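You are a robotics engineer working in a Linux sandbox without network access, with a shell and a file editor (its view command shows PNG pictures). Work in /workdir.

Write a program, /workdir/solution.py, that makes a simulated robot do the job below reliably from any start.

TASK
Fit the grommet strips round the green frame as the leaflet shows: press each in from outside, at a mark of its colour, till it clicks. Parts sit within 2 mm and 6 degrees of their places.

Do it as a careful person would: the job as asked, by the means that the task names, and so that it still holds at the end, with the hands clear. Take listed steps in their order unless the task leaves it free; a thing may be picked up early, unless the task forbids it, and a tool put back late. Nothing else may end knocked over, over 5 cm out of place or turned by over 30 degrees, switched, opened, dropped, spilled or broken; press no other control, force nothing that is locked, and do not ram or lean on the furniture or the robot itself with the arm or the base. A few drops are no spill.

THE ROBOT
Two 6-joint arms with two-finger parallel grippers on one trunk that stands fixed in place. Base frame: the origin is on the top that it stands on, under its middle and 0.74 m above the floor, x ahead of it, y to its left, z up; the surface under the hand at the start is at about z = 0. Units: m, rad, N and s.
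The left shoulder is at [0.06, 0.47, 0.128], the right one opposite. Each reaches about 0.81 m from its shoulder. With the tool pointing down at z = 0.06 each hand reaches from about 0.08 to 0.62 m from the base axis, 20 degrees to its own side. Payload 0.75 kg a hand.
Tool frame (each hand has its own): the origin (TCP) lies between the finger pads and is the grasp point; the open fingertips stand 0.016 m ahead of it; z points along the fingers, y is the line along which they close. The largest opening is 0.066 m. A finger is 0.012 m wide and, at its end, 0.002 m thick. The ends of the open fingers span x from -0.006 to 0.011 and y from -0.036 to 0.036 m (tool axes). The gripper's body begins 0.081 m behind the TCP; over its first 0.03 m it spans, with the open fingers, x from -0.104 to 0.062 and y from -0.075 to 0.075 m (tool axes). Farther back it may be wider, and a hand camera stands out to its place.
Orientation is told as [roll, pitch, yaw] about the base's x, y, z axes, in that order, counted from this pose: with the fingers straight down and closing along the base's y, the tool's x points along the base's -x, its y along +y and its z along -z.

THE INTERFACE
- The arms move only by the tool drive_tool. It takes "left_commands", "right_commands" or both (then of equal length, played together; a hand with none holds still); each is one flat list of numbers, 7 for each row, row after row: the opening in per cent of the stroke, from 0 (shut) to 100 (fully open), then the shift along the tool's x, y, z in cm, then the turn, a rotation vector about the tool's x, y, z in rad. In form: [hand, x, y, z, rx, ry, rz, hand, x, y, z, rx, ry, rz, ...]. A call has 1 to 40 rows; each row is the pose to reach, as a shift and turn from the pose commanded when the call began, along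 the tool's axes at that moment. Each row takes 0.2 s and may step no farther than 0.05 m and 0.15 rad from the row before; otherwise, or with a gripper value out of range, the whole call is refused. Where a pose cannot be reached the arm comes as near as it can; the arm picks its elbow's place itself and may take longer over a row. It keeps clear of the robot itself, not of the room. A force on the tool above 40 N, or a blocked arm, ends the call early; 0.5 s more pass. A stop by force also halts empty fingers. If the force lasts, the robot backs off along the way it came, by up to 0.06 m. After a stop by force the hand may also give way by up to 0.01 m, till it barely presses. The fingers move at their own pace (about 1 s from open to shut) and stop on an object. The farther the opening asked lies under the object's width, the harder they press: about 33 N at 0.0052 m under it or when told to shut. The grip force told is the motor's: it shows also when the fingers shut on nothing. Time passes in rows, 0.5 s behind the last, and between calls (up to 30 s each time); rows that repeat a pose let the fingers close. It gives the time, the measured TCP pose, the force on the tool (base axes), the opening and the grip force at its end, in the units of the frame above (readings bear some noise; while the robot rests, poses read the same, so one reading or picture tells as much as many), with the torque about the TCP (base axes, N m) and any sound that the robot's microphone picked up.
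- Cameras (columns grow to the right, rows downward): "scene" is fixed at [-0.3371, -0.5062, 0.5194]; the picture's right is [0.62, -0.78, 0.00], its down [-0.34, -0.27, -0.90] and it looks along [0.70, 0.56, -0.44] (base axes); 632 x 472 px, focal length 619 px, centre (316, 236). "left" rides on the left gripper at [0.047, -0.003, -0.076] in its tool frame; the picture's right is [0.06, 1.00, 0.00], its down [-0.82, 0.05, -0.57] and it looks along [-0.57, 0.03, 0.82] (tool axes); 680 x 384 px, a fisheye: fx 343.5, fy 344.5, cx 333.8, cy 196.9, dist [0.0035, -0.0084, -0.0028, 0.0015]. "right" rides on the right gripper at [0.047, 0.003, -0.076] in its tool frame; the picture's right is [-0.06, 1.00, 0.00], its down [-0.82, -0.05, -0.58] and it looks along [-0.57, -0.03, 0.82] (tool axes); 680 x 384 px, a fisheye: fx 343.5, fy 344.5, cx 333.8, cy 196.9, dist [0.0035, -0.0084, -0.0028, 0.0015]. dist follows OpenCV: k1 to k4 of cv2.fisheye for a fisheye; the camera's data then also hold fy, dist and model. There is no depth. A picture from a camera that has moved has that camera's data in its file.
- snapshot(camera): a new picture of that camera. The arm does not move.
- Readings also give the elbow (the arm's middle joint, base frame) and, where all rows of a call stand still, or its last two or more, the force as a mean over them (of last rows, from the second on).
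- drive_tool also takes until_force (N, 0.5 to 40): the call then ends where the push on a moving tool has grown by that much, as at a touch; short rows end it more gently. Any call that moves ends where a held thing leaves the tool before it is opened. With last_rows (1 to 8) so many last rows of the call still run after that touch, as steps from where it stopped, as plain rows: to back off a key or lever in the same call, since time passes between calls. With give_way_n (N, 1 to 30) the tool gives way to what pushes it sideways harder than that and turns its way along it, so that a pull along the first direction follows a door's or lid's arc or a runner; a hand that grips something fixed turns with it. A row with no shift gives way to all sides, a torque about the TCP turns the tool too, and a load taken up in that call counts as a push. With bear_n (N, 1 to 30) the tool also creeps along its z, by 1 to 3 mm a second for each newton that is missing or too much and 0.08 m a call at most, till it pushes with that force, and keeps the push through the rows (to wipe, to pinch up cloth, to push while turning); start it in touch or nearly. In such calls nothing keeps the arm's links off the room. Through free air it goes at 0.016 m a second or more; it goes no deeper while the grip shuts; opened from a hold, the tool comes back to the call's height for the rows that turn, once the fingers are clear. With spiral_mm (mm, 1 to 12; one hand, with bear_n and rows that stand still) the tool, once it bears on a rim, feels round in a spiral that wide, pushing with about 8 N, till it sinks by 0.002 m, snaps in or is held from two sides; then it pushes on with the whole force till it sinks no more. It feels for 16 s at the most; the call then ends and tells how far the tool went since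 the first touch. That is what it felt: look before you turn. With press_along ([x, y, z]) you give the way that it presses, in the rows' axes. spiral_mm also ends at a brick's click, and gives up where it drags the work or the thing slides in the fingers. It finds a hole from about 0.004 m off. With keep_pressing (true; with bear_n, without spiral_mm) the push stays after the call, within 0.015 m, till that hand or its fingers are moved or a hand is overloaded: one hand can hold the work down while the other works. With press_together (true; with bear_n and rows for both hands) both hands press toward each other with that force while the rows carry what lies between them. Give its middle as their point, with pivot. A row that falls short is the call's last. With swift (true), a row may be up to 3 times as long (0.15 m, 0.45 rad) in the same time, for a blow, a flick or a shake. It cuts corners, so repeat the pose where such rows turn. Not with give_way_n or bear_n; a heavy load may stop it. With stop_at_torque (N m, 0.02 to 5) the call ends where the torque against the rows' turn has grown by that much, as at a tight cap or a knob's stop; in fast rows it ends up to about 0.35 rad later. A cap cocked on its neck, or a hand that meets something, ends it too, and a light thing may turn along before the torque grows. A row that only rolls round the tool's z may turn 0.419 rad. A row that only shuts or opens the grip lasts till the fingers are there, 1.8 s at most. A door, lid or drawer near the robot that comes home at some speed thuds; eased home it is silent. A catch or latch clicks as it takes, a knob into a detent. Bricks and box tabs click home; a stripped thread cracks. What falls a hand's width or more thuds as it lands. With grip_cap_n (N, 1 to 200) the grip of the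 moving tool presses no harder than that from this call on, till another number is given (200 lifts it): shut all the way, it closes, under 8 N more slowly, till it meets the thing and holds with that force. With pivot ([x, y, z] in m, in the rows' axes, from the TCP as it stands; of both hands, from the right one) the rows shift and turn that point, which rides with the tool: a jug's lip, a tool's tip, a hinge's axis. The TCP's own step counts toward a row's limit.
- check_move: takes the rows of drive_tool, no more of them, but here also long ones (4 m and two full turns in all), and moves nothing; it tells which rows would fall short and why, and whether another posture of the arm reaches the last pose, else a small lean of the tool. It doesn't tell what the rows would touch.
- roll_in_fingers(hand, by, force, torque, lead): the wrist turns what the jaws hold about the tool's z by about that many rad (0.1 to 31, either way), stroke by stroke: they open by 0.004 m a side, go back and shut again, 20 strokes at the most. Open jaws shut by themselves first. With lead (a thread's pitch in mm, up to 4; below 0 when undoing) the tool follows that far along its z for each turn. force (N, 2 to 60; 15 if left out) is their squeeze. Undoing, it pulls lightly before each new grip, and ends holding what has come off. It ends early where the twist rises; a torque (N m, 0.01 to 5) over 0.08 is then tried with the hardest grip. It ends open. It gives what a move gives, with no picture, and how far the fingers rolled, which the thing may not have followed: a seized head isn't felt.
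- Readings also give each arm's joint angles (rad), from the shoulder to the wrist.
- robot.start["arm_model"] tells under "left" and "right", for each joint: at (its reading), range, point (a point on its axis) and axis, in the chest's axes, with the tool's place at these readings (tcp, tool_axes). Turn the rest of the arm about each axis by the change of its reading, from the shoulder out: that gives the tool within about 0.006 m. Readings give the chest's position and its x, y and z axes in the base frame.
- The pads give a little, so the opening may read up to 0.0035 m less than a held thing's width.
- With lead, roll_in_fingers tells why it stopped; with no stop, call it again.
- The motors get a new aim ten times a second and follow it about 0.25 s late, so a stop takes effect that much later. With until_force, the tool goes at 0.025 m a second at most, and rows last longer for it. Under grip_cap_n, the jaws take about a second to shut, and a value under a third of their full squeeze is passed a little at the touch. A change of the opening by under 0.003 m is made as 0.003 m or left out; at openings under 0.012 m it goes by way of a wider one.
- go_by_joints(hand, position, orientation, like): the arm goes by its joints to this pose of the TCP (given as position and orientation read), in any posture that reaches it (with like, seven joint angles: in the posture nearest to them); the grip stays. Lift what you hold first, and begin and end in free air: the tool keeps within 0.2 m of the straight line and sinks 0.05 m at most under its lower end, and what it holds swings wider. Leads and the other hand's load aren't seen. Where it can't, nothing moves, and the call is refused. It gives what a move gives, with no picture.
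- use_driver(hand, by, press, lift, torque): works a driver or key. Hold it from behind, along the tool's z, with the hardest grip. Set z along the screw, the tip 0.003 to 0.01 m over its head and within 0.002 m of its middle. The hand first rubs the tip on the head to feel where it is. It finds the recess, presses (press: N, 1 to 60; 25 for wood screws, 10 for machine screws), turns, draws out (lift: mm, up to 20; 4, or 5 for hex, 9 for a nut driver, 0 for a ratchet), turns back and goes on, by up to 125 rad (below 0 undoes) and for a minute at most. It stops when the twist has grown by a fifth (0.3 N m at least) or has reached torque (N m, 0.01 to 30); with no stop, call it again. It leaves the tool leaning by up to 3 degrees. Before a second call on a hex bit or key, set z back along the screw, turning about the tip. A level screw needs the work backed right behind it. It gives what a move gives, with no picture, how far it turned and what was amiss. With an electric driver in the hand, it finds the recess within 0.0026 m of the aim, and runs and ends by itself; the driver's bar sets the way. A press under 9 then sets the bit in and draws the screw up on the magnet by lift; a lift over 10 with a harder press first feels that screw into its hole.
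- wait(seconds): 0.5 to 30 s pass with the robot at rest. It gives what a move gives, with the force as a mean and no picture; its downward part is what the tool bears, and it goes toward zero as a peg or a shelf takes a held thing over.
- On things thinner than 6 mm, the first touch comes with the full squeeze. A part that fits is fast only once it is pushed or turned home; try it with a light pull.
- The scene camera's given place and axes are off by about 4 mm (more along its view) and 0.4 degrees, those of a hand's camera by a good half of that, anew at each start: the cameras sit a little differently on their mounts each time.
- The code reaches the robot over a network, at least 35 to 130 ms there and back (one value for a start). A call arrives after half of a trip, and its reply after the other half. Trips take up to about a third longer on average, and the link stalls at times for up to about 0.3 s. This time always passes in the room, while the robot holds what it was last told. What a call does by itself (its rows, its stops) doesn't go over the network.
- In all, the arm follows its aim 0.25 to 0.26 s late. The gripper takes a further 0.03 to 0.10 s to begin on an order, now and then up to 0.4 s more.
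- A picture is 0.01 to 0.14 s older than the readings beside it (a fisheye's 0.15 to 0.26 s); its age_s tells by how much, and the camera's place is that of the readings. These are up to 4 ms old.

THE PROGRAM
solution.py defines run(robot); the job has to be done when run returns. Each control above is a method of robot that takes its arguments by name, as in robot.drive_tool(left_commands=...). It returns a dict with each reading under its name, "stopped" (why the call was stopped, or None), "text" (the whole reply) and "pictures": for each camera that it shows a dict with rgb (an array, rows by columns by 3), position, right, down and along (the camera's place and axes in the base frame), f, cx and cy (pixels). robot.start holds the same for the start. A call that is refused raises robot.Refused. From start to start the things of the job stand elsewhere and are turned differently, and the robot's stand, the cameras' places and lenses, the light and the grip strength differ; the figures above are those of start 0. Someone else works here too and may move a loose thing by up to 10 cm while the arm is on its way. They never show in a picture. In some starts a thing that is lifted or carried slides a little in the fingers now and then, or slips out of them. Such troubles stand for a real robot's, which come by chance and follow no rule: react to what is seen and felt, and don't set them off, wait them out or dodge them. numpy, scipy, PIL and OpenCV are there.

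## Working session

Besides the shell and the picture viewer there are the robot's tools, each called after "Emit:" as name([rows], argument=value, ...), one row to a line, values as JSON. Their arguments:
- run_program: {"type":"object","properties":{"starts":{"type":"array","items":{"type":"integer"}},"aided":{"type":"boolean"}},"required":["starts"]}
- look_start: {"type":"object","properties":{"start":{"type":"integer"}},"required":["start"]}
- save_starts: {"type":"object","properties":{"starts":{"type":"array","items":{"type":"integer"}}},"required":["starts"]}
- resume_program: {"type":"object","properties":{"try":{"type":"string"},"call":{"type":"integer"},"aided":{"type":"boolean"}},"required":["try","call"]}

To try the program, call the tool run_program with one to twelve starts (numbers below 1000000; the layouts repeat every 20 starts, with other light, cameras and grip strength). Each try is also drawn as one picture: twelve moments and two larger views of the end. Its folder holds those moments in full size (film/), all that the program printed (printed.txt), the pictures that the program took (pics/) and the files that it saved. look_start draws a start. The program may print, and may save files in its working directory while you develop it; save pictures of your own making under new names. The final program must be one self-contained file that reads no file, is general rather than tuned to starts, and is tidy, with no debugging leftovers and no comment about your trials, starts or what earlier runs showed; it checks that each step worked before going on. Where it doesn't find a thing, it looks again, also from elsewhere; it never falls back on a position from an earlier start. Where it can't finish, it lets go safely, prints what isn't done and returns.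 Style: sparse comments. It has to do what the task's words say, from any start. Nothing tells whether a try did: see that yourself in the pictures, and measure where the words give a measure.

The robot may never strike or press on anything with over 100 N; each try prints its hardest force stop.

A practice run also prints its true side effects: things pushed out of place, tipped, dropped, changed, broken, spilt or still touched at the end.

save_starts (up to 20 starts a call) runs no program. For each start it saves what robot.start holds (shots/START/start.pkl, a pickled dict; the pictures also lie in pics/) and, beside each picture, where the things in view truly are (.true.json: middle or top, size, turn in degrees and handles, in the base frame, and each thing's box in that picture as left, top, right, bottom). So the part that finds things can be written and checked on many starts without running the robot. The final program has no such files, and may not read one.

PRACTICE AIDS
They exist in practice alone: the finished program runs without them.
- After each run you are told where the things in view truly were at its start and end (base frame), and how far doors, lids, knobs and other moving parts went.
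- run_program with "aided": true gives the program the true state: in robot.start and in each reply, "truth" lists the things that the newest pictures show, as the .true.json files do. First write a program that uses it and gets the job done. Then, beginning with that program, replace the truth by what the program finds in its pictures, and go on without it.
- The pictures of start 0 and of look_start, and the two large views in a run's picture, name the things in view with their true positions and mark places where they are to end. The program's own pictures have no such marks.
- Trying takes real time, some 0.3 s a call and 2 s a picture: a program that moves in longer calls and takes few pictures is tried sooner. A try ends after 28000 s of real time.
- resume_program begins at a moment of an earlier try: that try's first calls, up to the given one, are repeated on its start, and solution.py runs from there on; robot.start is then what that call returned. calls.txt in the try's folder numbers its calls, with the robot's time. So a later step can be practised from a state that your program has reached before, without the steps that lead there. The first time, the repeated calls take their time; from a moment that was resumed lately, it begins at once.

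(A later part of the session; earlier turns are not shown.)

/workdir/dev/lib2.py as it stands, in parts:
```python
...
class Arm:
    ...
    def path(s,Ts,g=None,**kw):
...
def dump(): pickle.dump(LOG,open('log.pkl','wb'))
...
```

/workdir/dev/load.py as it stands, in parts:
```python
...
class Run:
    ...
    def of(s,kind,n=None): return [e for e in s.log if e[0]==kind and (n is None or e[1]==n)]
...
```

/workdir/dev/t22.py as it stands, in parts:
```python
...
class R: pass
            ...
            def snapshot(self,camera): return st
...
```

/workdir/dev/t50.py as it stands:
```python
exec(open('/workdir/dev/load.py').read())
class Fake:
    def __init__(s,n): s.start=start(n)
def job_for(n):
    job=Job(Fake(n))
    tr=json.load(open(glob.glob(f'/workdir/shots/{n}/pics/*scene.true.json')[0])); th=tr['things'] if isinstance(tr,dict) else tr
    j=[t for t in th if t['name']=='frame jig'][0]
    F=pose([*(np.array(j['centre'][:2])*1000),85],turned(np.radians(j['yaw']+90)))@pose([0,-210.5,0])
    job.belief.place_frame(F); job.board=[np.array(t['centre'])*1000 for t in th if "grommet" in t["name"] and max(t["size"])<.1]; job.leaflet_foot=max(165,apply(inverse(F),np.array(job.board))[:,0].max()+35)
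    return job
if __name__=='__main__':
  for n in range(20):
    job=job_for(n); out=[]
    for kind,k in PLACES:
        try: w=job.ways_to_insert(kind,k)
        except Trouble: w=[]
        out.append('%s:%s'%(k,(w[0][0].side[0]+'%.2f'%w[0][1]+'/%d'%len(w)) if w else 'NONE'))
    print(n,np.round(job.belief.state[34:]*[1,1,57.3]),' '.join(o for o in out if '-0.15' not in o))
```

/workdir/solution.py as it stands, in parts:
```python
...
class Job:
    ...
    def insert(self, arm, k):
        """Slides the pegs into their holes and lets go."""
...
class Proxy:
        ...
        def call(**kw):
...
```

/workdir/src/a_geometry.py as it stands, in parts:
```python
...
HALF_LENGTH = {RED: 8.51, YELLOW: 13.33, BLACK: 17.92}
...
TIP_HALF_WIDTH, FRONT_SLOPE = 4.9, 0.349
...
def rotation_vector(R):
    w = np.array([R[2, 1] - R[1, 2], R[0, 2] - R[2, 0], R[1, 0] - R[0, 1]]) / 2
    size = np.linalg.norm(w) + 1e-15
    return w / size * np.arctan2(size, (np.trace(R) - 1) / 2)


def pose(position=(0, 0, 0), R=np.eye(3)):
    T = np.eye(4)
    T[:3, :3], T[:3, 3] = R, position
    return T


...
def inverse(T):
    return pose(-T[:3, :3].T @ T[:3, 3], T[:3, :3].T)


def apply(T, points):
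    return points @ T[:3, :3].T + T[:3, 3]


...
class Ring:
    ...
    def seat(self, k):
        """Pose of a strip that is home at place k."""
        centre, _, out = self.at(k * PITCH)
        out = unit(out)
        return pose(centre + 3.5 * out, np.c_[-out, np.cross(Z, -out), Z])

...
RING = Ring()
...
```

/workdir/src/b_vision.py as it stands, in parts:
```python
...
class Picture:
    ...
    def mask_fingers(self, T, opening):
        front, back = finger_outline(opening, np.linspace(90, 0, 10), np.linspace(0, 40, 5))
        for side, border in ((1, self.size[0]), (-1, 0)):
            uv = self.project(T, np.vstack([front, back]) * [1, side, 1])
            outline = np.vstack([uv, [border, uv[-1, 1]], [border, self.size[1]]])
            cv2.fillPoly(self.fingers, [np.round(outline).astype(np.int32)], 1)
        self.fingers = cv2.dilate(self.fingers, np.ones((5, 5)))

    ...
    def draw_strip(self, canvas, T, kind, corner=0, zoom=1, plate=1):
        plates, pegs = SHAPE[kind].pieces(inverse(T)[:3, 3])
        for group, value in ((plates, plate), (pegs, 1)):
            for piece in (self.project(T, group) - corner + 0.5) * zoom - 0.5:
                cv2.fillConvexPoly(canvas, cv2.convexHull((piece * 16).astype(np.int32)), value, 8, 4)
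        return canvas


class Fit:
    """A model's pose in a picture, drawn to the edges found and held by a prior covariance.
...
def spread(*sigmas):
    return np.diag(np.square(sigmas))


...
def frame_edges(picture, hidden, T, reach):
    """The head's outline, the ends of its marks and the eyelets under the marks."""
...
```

View /workdir/tmp/m.png

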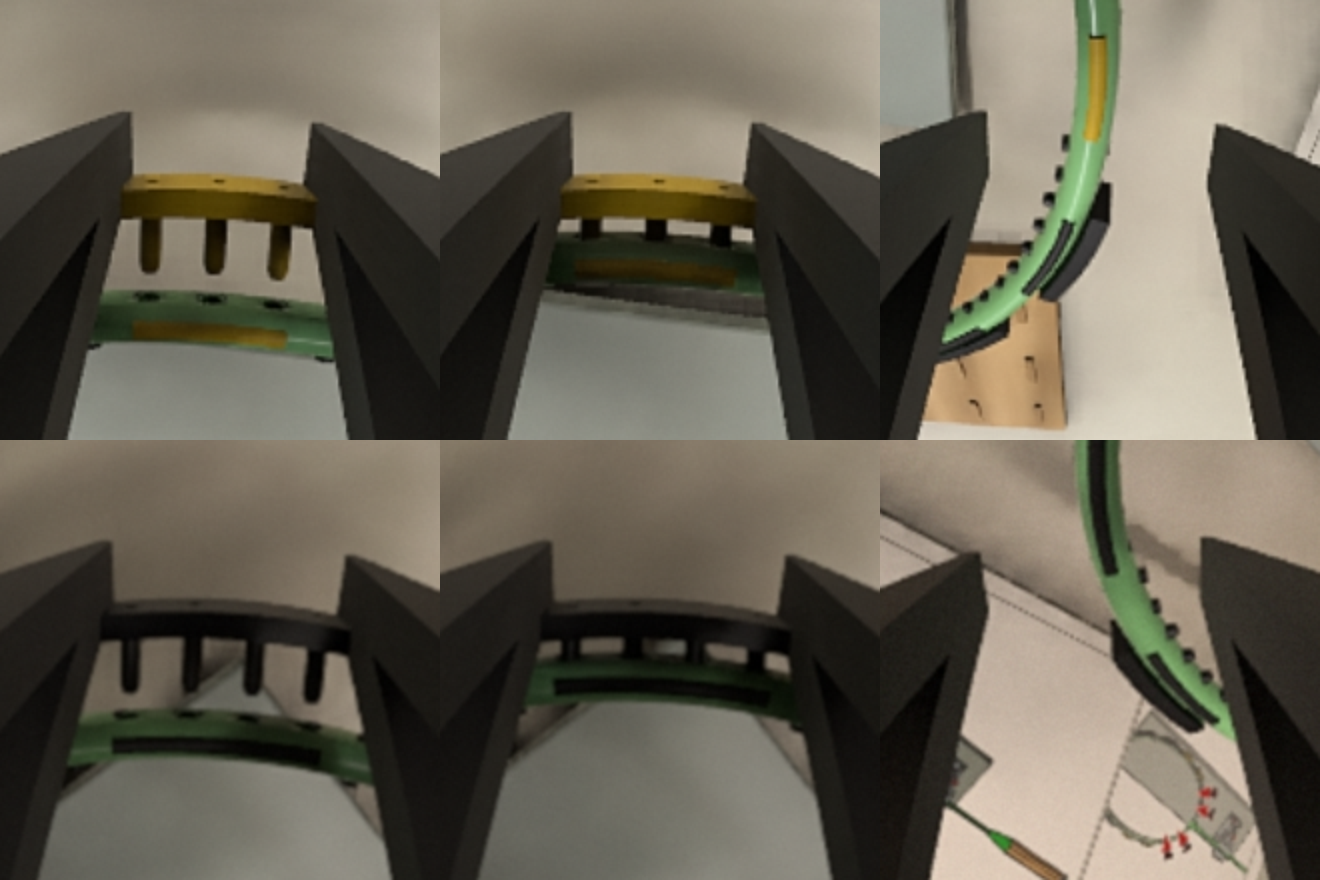

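```bash
cd /workdir && cat > dev/t80.py <<'E'
import sys; sys.path.insert(0,'/workdir/dev')
from load import *
r=Run(sys.argv[1]); n=int(sys.argv[2])
for k in (n+1,n+2):
    print(k, np.array(r.call[k][3]['left_commands']).reshape(-1,7).round(3))
a=r.call[n+1][3]['left_commands']; b=r.call[n+2][3]['left_commands']
open('/workdir/solution.py','w').write(f'''
import numpy as np
def run(robot):
    def show(r): print(r['t'], np.round(np.array(r['left_position'])*1000,1), r['left_force'], r['left_gripper_width'], r.get('heard'))
    show(robot.wait(seconds=0.5))
    show(robot.drive_tool(left_commands={a}))
    robot.snapshot(camera='left')
    show(robot.wait(seconds=1)); robot.snapshot(camera='left')
    show(robot.drive_tool(left_commands={b}))
    robot.snapshot(camera='left')
''')
E
python3 dev/t80.py 044_start146 312; python3 - <<'E'
import sys; sys.path.insert(0,'/workdir/dev')
from load import *
for name,n in (('044_start146',312),('044_start140',134),('043_start77',110)):
    r=Run(name)
    for k in range(n-3,n+4):
        e=r.call[k][4]; print(name,k,r.call[k][2],np.round(np.array(e['left_position'])*1000,1),e['left_force'],e['left_gripper_width'],e.get('heard'))
E
```

```text
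313 [[67.67  0.    0.    0.    0.    0.    0.  ]
 [67.67  0.    0.    0.    0.    0.    0.  ]
 [67.67  0.    0.    0.    0.    0.    0.  ]
 [67.67  0.    0.    0.    0.    0.    0.  ]
 [67.67  0.    0.    0.    0.    0.    0.  ]]
314 [[67.67 -0.13 -0.07  0.78  0.   -0.01  0.  ]
 [67.67  0.17 -0.06  0.35  0.   -0.01  0.  ]
 [67.67  0.47 -0.06 -0.08  0.   -0.01  0.  ]
 [67.67  0.67 -0.04 -0.66 -0.01 -0.   -0.  ]
 [67.67  0.86 -0.03 -1.23 -0.01  0.   -0.  ]
 [67.67  1.05 -0.02 -1.8  -0.02  0.01 -0.01]
 [67.67  1.25 -0.02 -2.47 -0.02  0.01 -0.01]
 [67.67  1.45 -0.03 -3.14 -0.02  0.01 -0.01]
 [67.67  1.45 -0.03 -3.14 -0.02  0.01 -0.01]]
044_start146 309 drive_tool [459.2  41.   98.2] [11.1, -12.2, 0.6] 0.0255 None
044_start146 310 drive_tool [455.6  40.9  98.8] [14.7, -15.6, -0.2] 0.0255 None
044_start146 311 drive_tool [455.7  40.7  98.5] [9.8, -11.6, 3.8] 0.0255 NoneTraceback (most recent call last):
  File "<stdin>", line 6, in <module>
KeyError: 'left_position'
```

Emit:
resume_program(try="044_start146", call=312)

```text
start 146: the program ran to its end; ended at 679 s after 7 calls; force stops 0; side effects: none; picture: runs/045_start146/film.png
truly, at the start (base frame, m): frame jig middle [0.36, 0.247, 0.049], turned -95.0 degrees; short grommet strip middle [0.255, -0.364, 0.013], turned -89.0 degrees; short grommet strip middle [0.254, -0.302, 0.013], turned -89.0 degrees; medium grommet strip middle [0.313, -0.363, 0.013], turned -89.0 degrees; medium grommet strip middle [0.312, -0.301, 0.013], turned -89.0 degrees; long grommet strip middle [0.37, -0.35, 0.013], turned -89.0 degrees; long grommet strip middle [0.369, -0.268, 0.013], turned -89.0 degrees; long grommet strip middle [0.367, -0.187, 0.013], turned -89.0 degrees; long grommet strip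 middle [0.415, -0.35, 0.013], turned -89.0 degrees; long grommet strip middle [0.414, -0.268, 0.013], turned -89.0 degrees; long grommet strip middle [0.412, -0.186, 0.013], turned -89.0 degrees; medium grommet strip middle [0.311, -0.239, 0.013], turned -89.0 degrees; medium grommet strip middle [0.31, -0.177, 0.013], turned -89.0 degrees; short grommet strip middle [0.253, -0.24, 0.013], turned -89.0 degrees; short grommet strip middle [0.252, -0.178, 0.013], turned -89.0 degrees; grommet strip board middle [0.321, -0.269, 0.006], turned -89.0 degrees
truly, at the end (base frame, m): frame jig middle [0.36, 0.247, 0.049], turned -95.0 degrees; short grommet strip middle [0.255, -0.364, 0.013], turned -89.0 degrees; short grommet strip middle [0.254, -0.302, 0.013], turned -89.0 degrees; medium grommet strip middle [0.314, -0.363, 0.013], turned -89.0 degrees; medium grommet strip middle [0.312, -0.301, 0.013], turned -89.0 degrees; long grommet strip middle [0.441, -0.009, 0.085], turned 71.0 degrees; long grommet strip middle [0.361, -0.083, 0.085], turned 10.0 degrees; long grommet strip middle [0.411, -0.057, 0.085], turned 44.0 degrees; long grommet strip middle [0.239, 0.007, 0.085], turned -81.0 degrees; long grommet strip middle [0.26, -0.045, 0.085], turned -53.0 degrees; long grommet strip middle [0.305, -0.078, 0.085], turned -20.0 degrees; medium grommet strip middle [0.311, -0.239, 0.013], turned -89.0 degrees; medium grommet strip middle [0.473, 0.042, 0.005], turned 91.0 degrees; short grommet strip middle [0.253, -0.24, 0.013], turned -89.0 degrees; short grommet strip middle [0.252, -0.178, 0.013], turned -89.0 degrees; grommet leaflet middle [0.616, 0.021, 0.133], turned -89.0 degrees
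671.7 [455.5  40.6  98.5] [8.3, -10.7, 2.7] 0.0255 None
674.3 [455.   40.4  98.5] [-2.6, 3.1, -1.4] 0.0444 None
676.0 [455.   40.3  98.6] [-1.1, 4.0, -1.1] 0.0444 None
678.4 [456.4  40.7 120.8] [0.6, 0.2, -4.4] 0.0444 None
```

```bash
cd /workdir && ls runs/045_start146/pics && python3 - <<'E'
from PIL import Image
import numpy as np,glob
fs=sorted(glob.glob('/workdir/runs/045_start146/pics/*left.png'))
Image.fromarray(np.hstack([np.array(Image.open(f).convert('RGB').crop((220,70,440,290)).resize((330,330),Image.BICUBIC)) for f in fs])).save('/workdir/tmp/m.png')
E
```

```text
358_left.json
358_left.png
361_left.json
361_left.png
363_left.json
363_left.png
365_left.json
365_left.png
```

View /workdir/tmp/m.png

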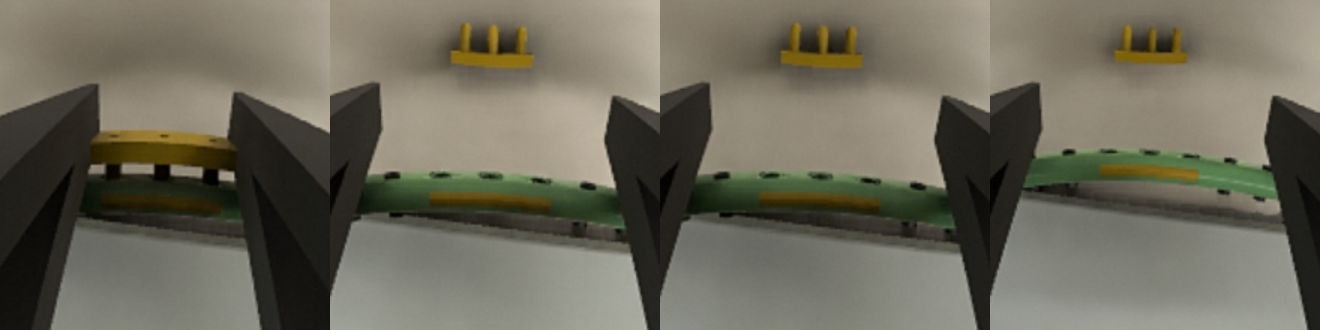

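```bash
cd /workdir && cat > dev/t81.py <<'E'
import sys; sys.path.insert(0,'/workdir/dev')
from load import *
import re
out=[]
for name in sys.argv[1:]:
  for d in sorted(glob.glob(f'/workdir/runs/{name}*')):
    r=Run(d.split('/')[-1]); tr=open(d+'/trace.txt').read().split('\n')
    for e in r.of('kept'):
        _,n,side,kind,strip,_,tic=e
        i=next(i for i,l in enumerate(tr) if 'KEPT' in l and int(l.split()[0])==n)
        if 'True' not in tr[i]: continue
        push=tr[i-1].split(); k=float(next(l for l in tr[i::-1] if 'INSERT' in l).split()[-1])
        nxt=next(l for l in tr[i:] if 'DONE' in l or 'TROUBLE' in l or 'FAILED' in l)
        F=[l for l in tr[i-6:i] if 'press 0 0' in l][-1]; F=np.array([float(v) for v in re.findall(r'F \[(.*)\]',F)[0].split()])
        pic=r.pic(n); pic.mask_fingers(tic,2*HALF_LENGTH[kind]-1)
        mask=np.zeros_like(pic.fingers); pic.draw_strip(mask,strip,kind); hid=cv2.dilate(mask,np.ones((7,7)))|pic.fingers
        best=None
        for g in (1,2.5,4):
            G=strip@pose(X*g); S=RING.seat(k)
            def meas(T,reach):
                p,uv,nn,o,w=frame_edges(pic,hid,T@inverse(S),reach); return apply(inverse(S),p),uv,nn,o,w
            f=Fit(pic,G,spread(2,.5,.4,.01,.03,.01),meas,(5,3,2))
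            if best is None or f.support*f.share>best.support*best.share: best=f
        E=inverse(best.pose)@strip
        out.append((d.split('/')[-1],n,side[0],kind,k,float(push[4]),float(push[6]),float(push[8]),-E[0,3],E[2,3],np.degrees(rotation_vector(E[:3,:3])[1]),best.support,best.share,'fallen' in nxt,F))
pickle.dump(out,open('/workdir/tmp/kept.pkl','wb'))
E
time python3 dev/t81.py 038 039 043 044 && python3 - <<'E'
import pickle,numpy as np
o=pickle.load(open('/workdir/tmp/kept.pkl','rb')); print(len(o))
print('run n side kind k | gap lead lean | seen gap z pitch sup share fell F')
for e in sorted(o,key=lambda e:-e[8])[:32]+[e for e in o if e[13]]: print(e[0][:3],e[0][9:],*e[1:5],'| %.2f %.2f %.2f | %.2f %.2f %.1f %.0f %.2f'%e[5:13],'FELL' if e[13] else '',e[14])
for lo,hi in ((-1,0),(0,.18),(.18,1)):
    g=np.array([e[8] for e in o if lo<e[7]<=hi and e[12]>.6]); print(lo,hi,len(g),np.percentile(g,[5,25,50,75,95]).round(2))
E
```

```text
422
run n side kind k | gap lead lean | seen gap z pitch sup share fell F
043 77 110 l 4 29.0 | 3.35 1.29 0.31 | 4.14 -0.05 0.0 11 1.00 FELL [ 5.6 -7.9  1.3]
044 140 134 l 4 29.0 | 3.42 0.24 0.30 | 3.68 0.02 -0.0 11 0.79 FELL [ 2.2 -2.8  1.1]
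044 146 312 l 3 17.5 | 2.75 1.14 0.28 | 3.66 -0.01 0.0 10 0.83 FELL [  9.8 -11.6   3.8]
043 77 181 l 4 29.0 | 3.15 0.16 0.31 | 3.61 -0.05 0.0 11 1.00  [ 5.5 -7.6  2. ]
044 144 289 l 3 17.5 | 1.21 0.88 0.29 | 3.56 -0.02 -0.0 2 0.50  [-6.4  7.9 -4.2]
044 140 237 l 4 29.0 | 3.70 0.61 0.31 | 3.45 -0.02 -0.0 11 1.00  [ 6.  -6.6  0.6]
043 66 305 l 3 17.5 | 2.54 1.00 0.28 | 3.44 -0.01 -0.0 6 0.75  [  9.9 -10.8   4.3]
039 39 46 r 4 23.0 | 3.95 0.41 0.45 | 3.37 -0.03 0.0 23 1.00  [-1.3 -8.3 -9.8]
044 151 300 l 3 17.5 | 3.57 0.18 0.32 | 3.33 -0.03 0.0 11 1.00  [  7.7 -11.    1.5]
043 51 60 l 4 23.0 | 2.50 0.02 0.38 | 3.04 0.05 -0.0 23 1.00  [ 3.9 -6.3  1. ]
043 68 219 r 4 -35.0 | 1.23 0.06 -0.15 | 3.01 0.24 0.6 27 1.00  [-2.7 -5.8 -4.4]
043 74 58 l 4 23.0 | 2.07 0.47 0.23 | 2.94 -0.08 0.0 11 0.79  [ 3.9 -3.1  0.4]
044 141 119 l 4 29.0 | 2.55 0.35 0.31 | 2.85 -0.05 0.0 11 1.00  [ 2.8 -4.  -0.8]
039 21 327 l 3 17.5 | 3.93 1.40 0.11 | 2.72 -0.04 0.0 4 1.00  [ 1.4 -0.5 -6.2]
039 21 142 l 4 29.0 | 3.03 0.48 0.22 | 2.69 0.06 -0.1 14 1.00  [ -6.9  10.7 -10.3]
043 68 154 l 4 29.0 | 2.46 0.35 0.32 | 2.68 0.01 -0.0 11 1.00  [-1.5  2.  -3.6]
038 2 69 l 4 23.0 | 3.21 0.12 0.24 | 2.65 -0.03 0.0 2 0.50  [-0.1  1.5 -8.1]
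039 28 73 l 4 23.0 | 3.83 0.39 0.26 | 2.62 -0.04 0.0 11 1.00  [-1.3  1.9 -8.1]
044 145 256 l 3 17.5 | 1.80 -0.45 0.31 | 2.54 -0.06 0.0 11 1.00  [-3.6  4.9 -2.4]
039 34 65 l 4 23.0 | 3.49 0.80 0.24 | 2.52 -0.06 0.0 11 1.00  [ -2.9   5.4 -11.1]
044 142 63 l 4 23.0 | 2.63 0.27 0.22 | 2.51 -0.02 0.0 8 0.80  [-8.   9.8 -6.1]
039 26 59 l 4 23.0 | 2.94 -0.27 0.44 | 2.50 0.02 -0.0 23 1.00  [ 5.3 -5.5 -5. ]
044 149 136 l 4 29.0 | 2.55 0.08 0.31 | 2.48 -0.04 0.0 12 1.00  [ 4. -6.  1.]
044 146 371 l 3 17.5 | 1.35 -0.47 0.31 | 2.47 -0.02 -0.0 5 1.00  [  9.  -11.6   5. ]
039 35 57 l 4 23.0 | 1.00 -0.54 0.45 | 2.47 0.12 -0.1 26 1.00  [ 10.9 -14.4  -1.8]
044 140 71 l 4 23.0 | 3.40 -0.78 0.29 | 2.43 -0.05 0.0 11 1.00  [-2.3  4.4 -2.3]
038 13 306 l 3 17.5 | 1.08 -0.37 0.31 | 2.39 -0.02 -0.0 3 0.60  [  9.8 -11.9   0.1]
043 74 117 l 4 29.0 | 1.26 -0.17 0.31 | 2.34 -0.03 -0.0 12 1.00  [-2.5  4.1 -2.4]
043 51 155 r 4 -35.0 | 2.15 -0.24 -0.14 | 2.33 0.05 0.4 27 1.00  [-3.  -7.  -5.8]
038 13 59 l 4 23.0 | 1.03 -0.54 0.38 | 2.33 -0.01 0.0 23 1.00  [ 5.9 -7.9 -3.3]
043 74 669 l 2 -8.0 | 2.10 1.37 -0.14 | 2.31 0.01 0.1 9 0.90  [ 0.6 -0.8 -1.7]
043 63 235 r 4 -23.0 | 1.46 -0.00 -0.14 | 2.30 -0.07 0.7 52 0.95  [ 0.8  4.6 -0.4]
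043 77 110 l 4 29.0 | 3.35 1.29 0.31 | 4.14 -0.05 0.0 11 1.00 FELL [ 5.6 -7.9  1.3]
044 140 134 l 4 29.0 | 3.42 0.24 0.30 | 3.68 0.02 -0.0 11 0.79 FELL [ 2.2 -2.8  1.1]
044 146 312 l 3 17.5 | 2.75 1.14 0.28 | 3.66 -0.01 0.0 10 0.83 FELL [  9.8 -11.6   3.8]
-1 0 354 [1.47 1.65 1.78 1.92 2.12]
0 0.18 22 [1.34 1.59 1.68 1.83 2.08]
0.18 1 41 [1.59 2.06 2.47 2.85 3.66]
real	0m26.843s
user	0m26.161s
sys	0m0.314s
```

```bash
cd /workdir && cat > dev/t82.py <<'E'
import sys; sys.path.insert(0,'/workdir/dev')
from load import *
o=pickle.load(open('/workdir/tmp/kept.pkl','rb'))
rows=[]
for e in o:
    lead,lean=e[6],e[7]
    edge=-1+4.5*max(0,lean+.15)+lead/np.cos(FRONT_SLOPE+lean)
    rows.append((lean,edge,e[8],e[11],e[12],e[3],int(e[0][:3]),e[13]))
R=np.array(rows,float)
S=R[(R[:,0]>.09)|(R[:,1]>.5)]
for r in S[np.lexsort((S[:,1],np.round(S[:,0]/.075)))]: print('lean %.2f edge %5.2f gap %.2f  g-e %.2f sup %2.0f sh %.2f kind %d run %d %s'%(r[0],r[1],r[2],r[2]-r[1],*r[3:7],'FELL' if r[7] else ''))
E
python3 dev/t82.py
```

```text
lean -0.13 edge  0.52 gap 1.69  g-e 1.16 sup 31 sh 0.91 kind 3 run 44 
lean -0.14 edge  0.54 gap 1.49  g-e 0.95 sup 38 sh 0.97 kind 3 run 39 
lean -0.14 edge  0.64 gap 1.63  g-e 0.99 sup 39 sh 1.00 kind 3 run 44 
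lean -0.13 edge  0.72 gap 1.76  g-e 1.04 sup 25 sh 0.89 kind 3 run 44 
lean -0.14 edge  0.77 gap 1.53  g-e 0.76 sup 33 sh 0.94 kind 3 run 39 
lean -0.15 edge  0.78 gap 1.65  g-e 0.87 sup 34 sh 0.92 kind 3 run 38 
lean -0.10 edge  0.63 gap 1.38  g-e 0.75 sup 27 sh 0.90 kind 3 run 39 
lean -0.10 edge  0.82 gap 1.35  g-e 0.53 sup  2 sh 1.00 kind 2 run 38 
lean -0.11 edge  0.87 gap 1.87  g-e 1.00 sup  2 sh 1.00 kind 2 run 39 
lean -0.09 edge  0.89 gap 1.63  g-e 0.74 sup 10 sh 1.00 kind 3 run 39 
lean -0.10 edge  1.11 gap 1.73  g-e 0.62 sup  9 sh 1.00 kind 3 run 43 
lean -0.11 edge  1.13 gap 1.50  g-e 0.38 sup 38 sh 1.00 kind 3 run 38 
lean 0.06 edge  0.51 gap 1.38  g-e 0.87 sup 11 sh 1.00 kind 4 run 39 
lean 0.07 edge  0.52 gap 1.71  g-e 1.20 sup  4 sh 1.00 kind 3 run 43 
lean 0.07 edge  0.54 gap 1.34  g-e 0.80 sup 10 sh 1.00 kind 4 run 39 
lean 0.06 edge  0.60 gap 1.05  g-e 0.46 sup  9 sh 0.82 kind 4 run 38 
lean 0.08 edge  0.78 gap 1.68  g-e 0.90 sup 11 sh 1.00 kind 3 run 39 
lean 0.06 edge  0.97 gap 1.47  g-e 0.50 sup  4 sh 1.00 kind 3 run 43 
lean 0.06 edge  1.60 gap 1.65  g-e 0.05 sup 10 sh 1.00 kind 3 run 44 
lean 0.11 edge  1.73 gap 2.72  g-e 0.99 sup  4 sh 1.00 kind 3 run 39 
lean 0.16 edge  0.34 gap 1.84  g-e 1.50 sup 10 sh 0.91 kind 4 run 38 
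lean 0.18 edge  0.50 gap 1.69  g-e 1.19 sup  3 sh 1.00 kind 2 run 44 
lean 0.17 edge  0.96 gap 1.62  g-e 0.66 sup  8 sh 1.00 kind 3 run 44 
lean 0.23 edge -1.02 gap 1.68  g-e 2.70 sup  6 sh 0.86 kind 4 run 44 
lean 0.23 edge -0.42 gap 1.90  g-e 2.32 sup 11 sh 1.00 kind 4 run 44 
lean 0.24 edge  0.07 gap 2.14  g-e 2.07 sup 10 sh 1.00 kind 4 run 43 
lean 0.24 edge  0.90 gap 2.65  g-e 1.75 sup  2 sh 0.50 kind 4 run 38 
lean 0.22 edge  0.99 gap 2.51  g-e 1.52 sup  8 sh 0.80 kind 4 run 44 
lean 0.22 edge  1.23 gap 2.69  g-e 1.46 sup 14 sh 1.00 kind 4 run 39 
lean 0.23 edge  1.27 gap 2.94  g-e 1.67 sup 11 sh 0.79 kind 4 run 43 
lean 0.26 edge  1.32 gap 2.62  g-e 1.30 sup 11 sh 1.00 kind 4 run 39 
lean 0.23 edge  1.33 gap 2.27  g-e 0.94 sup  2 sh 0.50 kind 3 run 39 
lean 0.24 edge  1.37 gap 2.08  g-e 0.71 sup 10 sh 1.00 kind 4 run 43 
lean 0.24 edge  1.72 gap 2.52  g-e 0.80 sup 11 sh 1.00 kind 4 run 39 
lean 0.32 edge -0.22 gap 1.52  g-e 1.74 sup 13 sh 1.00 kind 3 run 39 
lean 0.30 edge -0.05 gap 1.66  g-e 1.71 sup 11 sh 1.00 kind 4 run 39 
lean 0.29 edge  0.01 gap 2.43  g-e 2.42 sup 11 sh 1.00 kind 4 run 44 
lean 0.30 edge  0.11 gap 1.44  g-e 1.34 sup 15 sh 0.83 kind 4 run 39 
lean 0.29 edge  0.31 gap 2.08  g-e 1.77 sup 10 sh 1.00 kind 4 run 44 
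lean 0.32 edge  0.39 gap 1.59  g-e 1.20 sup 18 sh 1.00 kind 4 run 44 
lean 0.28 edge  0.47 gap 1.74  g-e 1.28 sup  8 sh 1.00 kind 4 run 38 
lean 0.31 edge  0.48 gap 2.47  g-e 2.00 sup  5 sh 1.00 kind 3 run 44 
lean 0.31 edge  0.50 gap 2.54  g-e 2.04 sup 11 sh 1.00 kind 3 run 44 
lean 0.31 edge  0.58 gap 1.68  g-e 1.11 sup 14 sh 1.00 kind 4 run 44 
lean 0.31 edge  0.60 gap 2.39  g-e 1.78 sup  3 sh 0.60 kind 3 run 38 
lean 0.30 edge  0.75 gap 1.94  g-e 1.19 sup  6 sh 0.55 kind 3 run 43 
lean 0.31 edge  0.85 gap 2.34  g-e 1.48 sup 12 sh 1.00 kind 4 run 43 
lean 0.32 edge  1.13 gap 2.29  g-e 1.16 sup 16 sh 0.80 kind 4 run 39 
lean 0.31 edge  1.17 gap 2.48  g-e 1.31 sup 12 sh 1.00 kind 4 run 44 
lean 0.31 edge  1.27 gap 3.61  g-e 2.34 sup 11 sh 1.00 kind 4 run 43 
lean 0.30 edge  1.33 gap 3.68  g-e 2.35 sup 11 sh 0.79 kind 4 run 44 FELL
lean 0.32 edge  1.34 gap 3.33  g-e 1.99 sup 11 sh 1.00 kind 3 run 44 
lean 0.31 edge  1.51 gap 2.85  g-e 1.34 sup 11 sh 1.00 kind 4 run 44 
lean 0.32 edge  1.56 gap 2.68  g-e 1.12 sup 11 sh 1.00 kind 4 run 43 
lean 0.31 edge  1.84 gap 3.45  g-e 1.61 sup 11 sh 1.00 kind 4 run 44 
lean 0.29 edge  2.08 gap 3.56  g-e 1.48 sup  2 sh 0.50 kind 3 run 44 
lean 0.28 edge  2.17 gap 3.44  g-e 1.27 sup  6 sh 0.75 kind 3 run 43 
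lean 0.28 edge  2.34 gap 3.66  g-e 1.32 sup 10 sh 0.83 kind 3 run 44 FELL
lean 0.31 edge  2.70 gap 4.14  g-e 1.44 sup 11 sh 1.00 kind 4 run 43 FELL
lean 0.34 edge -0.28 gap 2.14  g-e 2.43 sup 11 sh 1.00 kind 4 run 44 
lean 0.38 edge  0.14 gap 1.72  g-e 1.58 sup 22 sh 0.96 kind 4 run 44 
lean 0.37 edge  0.41 gap 2.06  g-e 1.65 sup 21 sh 0.81 kind 4 run 44 
lean 0.38 edge  0.54 gap 2.26  g-e 1.72 sup 25 sh 0.96 kind 4 run 43 
lean 0.38 edge  0.66 gap 2.33  g-e 1.67 sup 23 sh 1.00 kind 4 run 38 
lean 0.38 edge  1.41 gap 3.04  g-e 1.63 sup 23 sh 1.00 kind 4 run 43 
lean 0.45 edge  0.64 gap 2.03  g-e 1.39 sup 23 sh 1.00 kind 4 run 44 
lean 0.45 edge  0.93 gap 2.47  g-e 1.54 sup 26 sh 1.00 kind 4 run 39 
lean 0.44 edge  1.27 gap 2.50  g-e 1.23 sup 23 sh 1.00 kind 4 run 39 
lean 0.45 edge  2.29 gap 3.37  g-e 1.08 sup 23 sh 1.00 kind 4 run 39 
```

```bash
cd /workdir && ls shots | tr '\n' ' '; python3 - <<'E'
import json,glob,numpy as np
seen={}
for f in sorted(glob.glob('/workdir/shots/*/pics/*.true.json')):
    s=int(f.split('/')[3]); d=json.load(open(f)); th=d['things'] if isinstance(d,dict) else d
    for t in th:
        if t['name'] in('grommet leaflet','frame jig'): seen.setdefault(s%20,{})[t['name']]=t
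print()
for s,v in sorted(seen.items()):
    if len(v)<2: continue
    l,j=v['grommet leaflet'],v['frame jig']
    a=np.radians(j['yaw']+90); R=np.array([[np.cos(a),-np.sin(a)],[np.sin(a),np.cos(a)]]); c=np.array(j['centre'][:2])*1000+R@[0,-210.5]
    print(s,(R.T@(np.array(l['centre'][:2])*1000-c)).round(),round(l['yaw']-j['yaw'],1),l['size'],l.get('tilt'))
E
cat dev/t63.py | head -30
```

```text
0 1 10 100 101 102 103 104 105 106 107 108 109 11 110 111 112 113 114 115 116 117 118 119 12 13 14 15 16 17 18 19 2 3 4 5 6 7 8 9 
3 [279. -54.] 0.0 [0.42, 0.193, 0.265] 0
7 [304.  39.] 6.0 [0.42, 0.193, 0.265] 0
12 [264. -78.] 1.0 [0.42, 0.193, 0.265] 0
15 [267. -68.] 0.0 [0.42, 0.193, 0.265] 0
__name__='x'; exec(open('/workdir/dev/t50.py').read())
rng=np.random.default_rng(0)
for n in map(int,sys.argv[1:]):
    job=job_for(n); F=job.belief.frame(); print('layout',n,F[:2,3]); t0=time.time()
    ways=[(job.right,-.15),(job.left,-.15)]
    for x in range(530,30,-25):
        row=''
        for y in range(330,-420,-25):
            l=apply(inverse(F),np.array([x,y,0.]))
            if not job.on_open_table(np.array([x,y,0.])) or l[0]>job.leaflet_foot+5 and l[1]>-300: row+=' '; continue
            z=12*(abs(l[0])<62 and -90<l[1]<280)
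            s=Strip(3,pose([x,y,z+5],turned(rng.uniform(-3.14,3.14))),2)
            if job.plan_grip(s,ways): row+='.'
            else:
                try: job.plan_rescue(s); row+='r'
                except Trouble: row+='#'
        print('%4d'%x,row)
    print(time.time()-t0)
```

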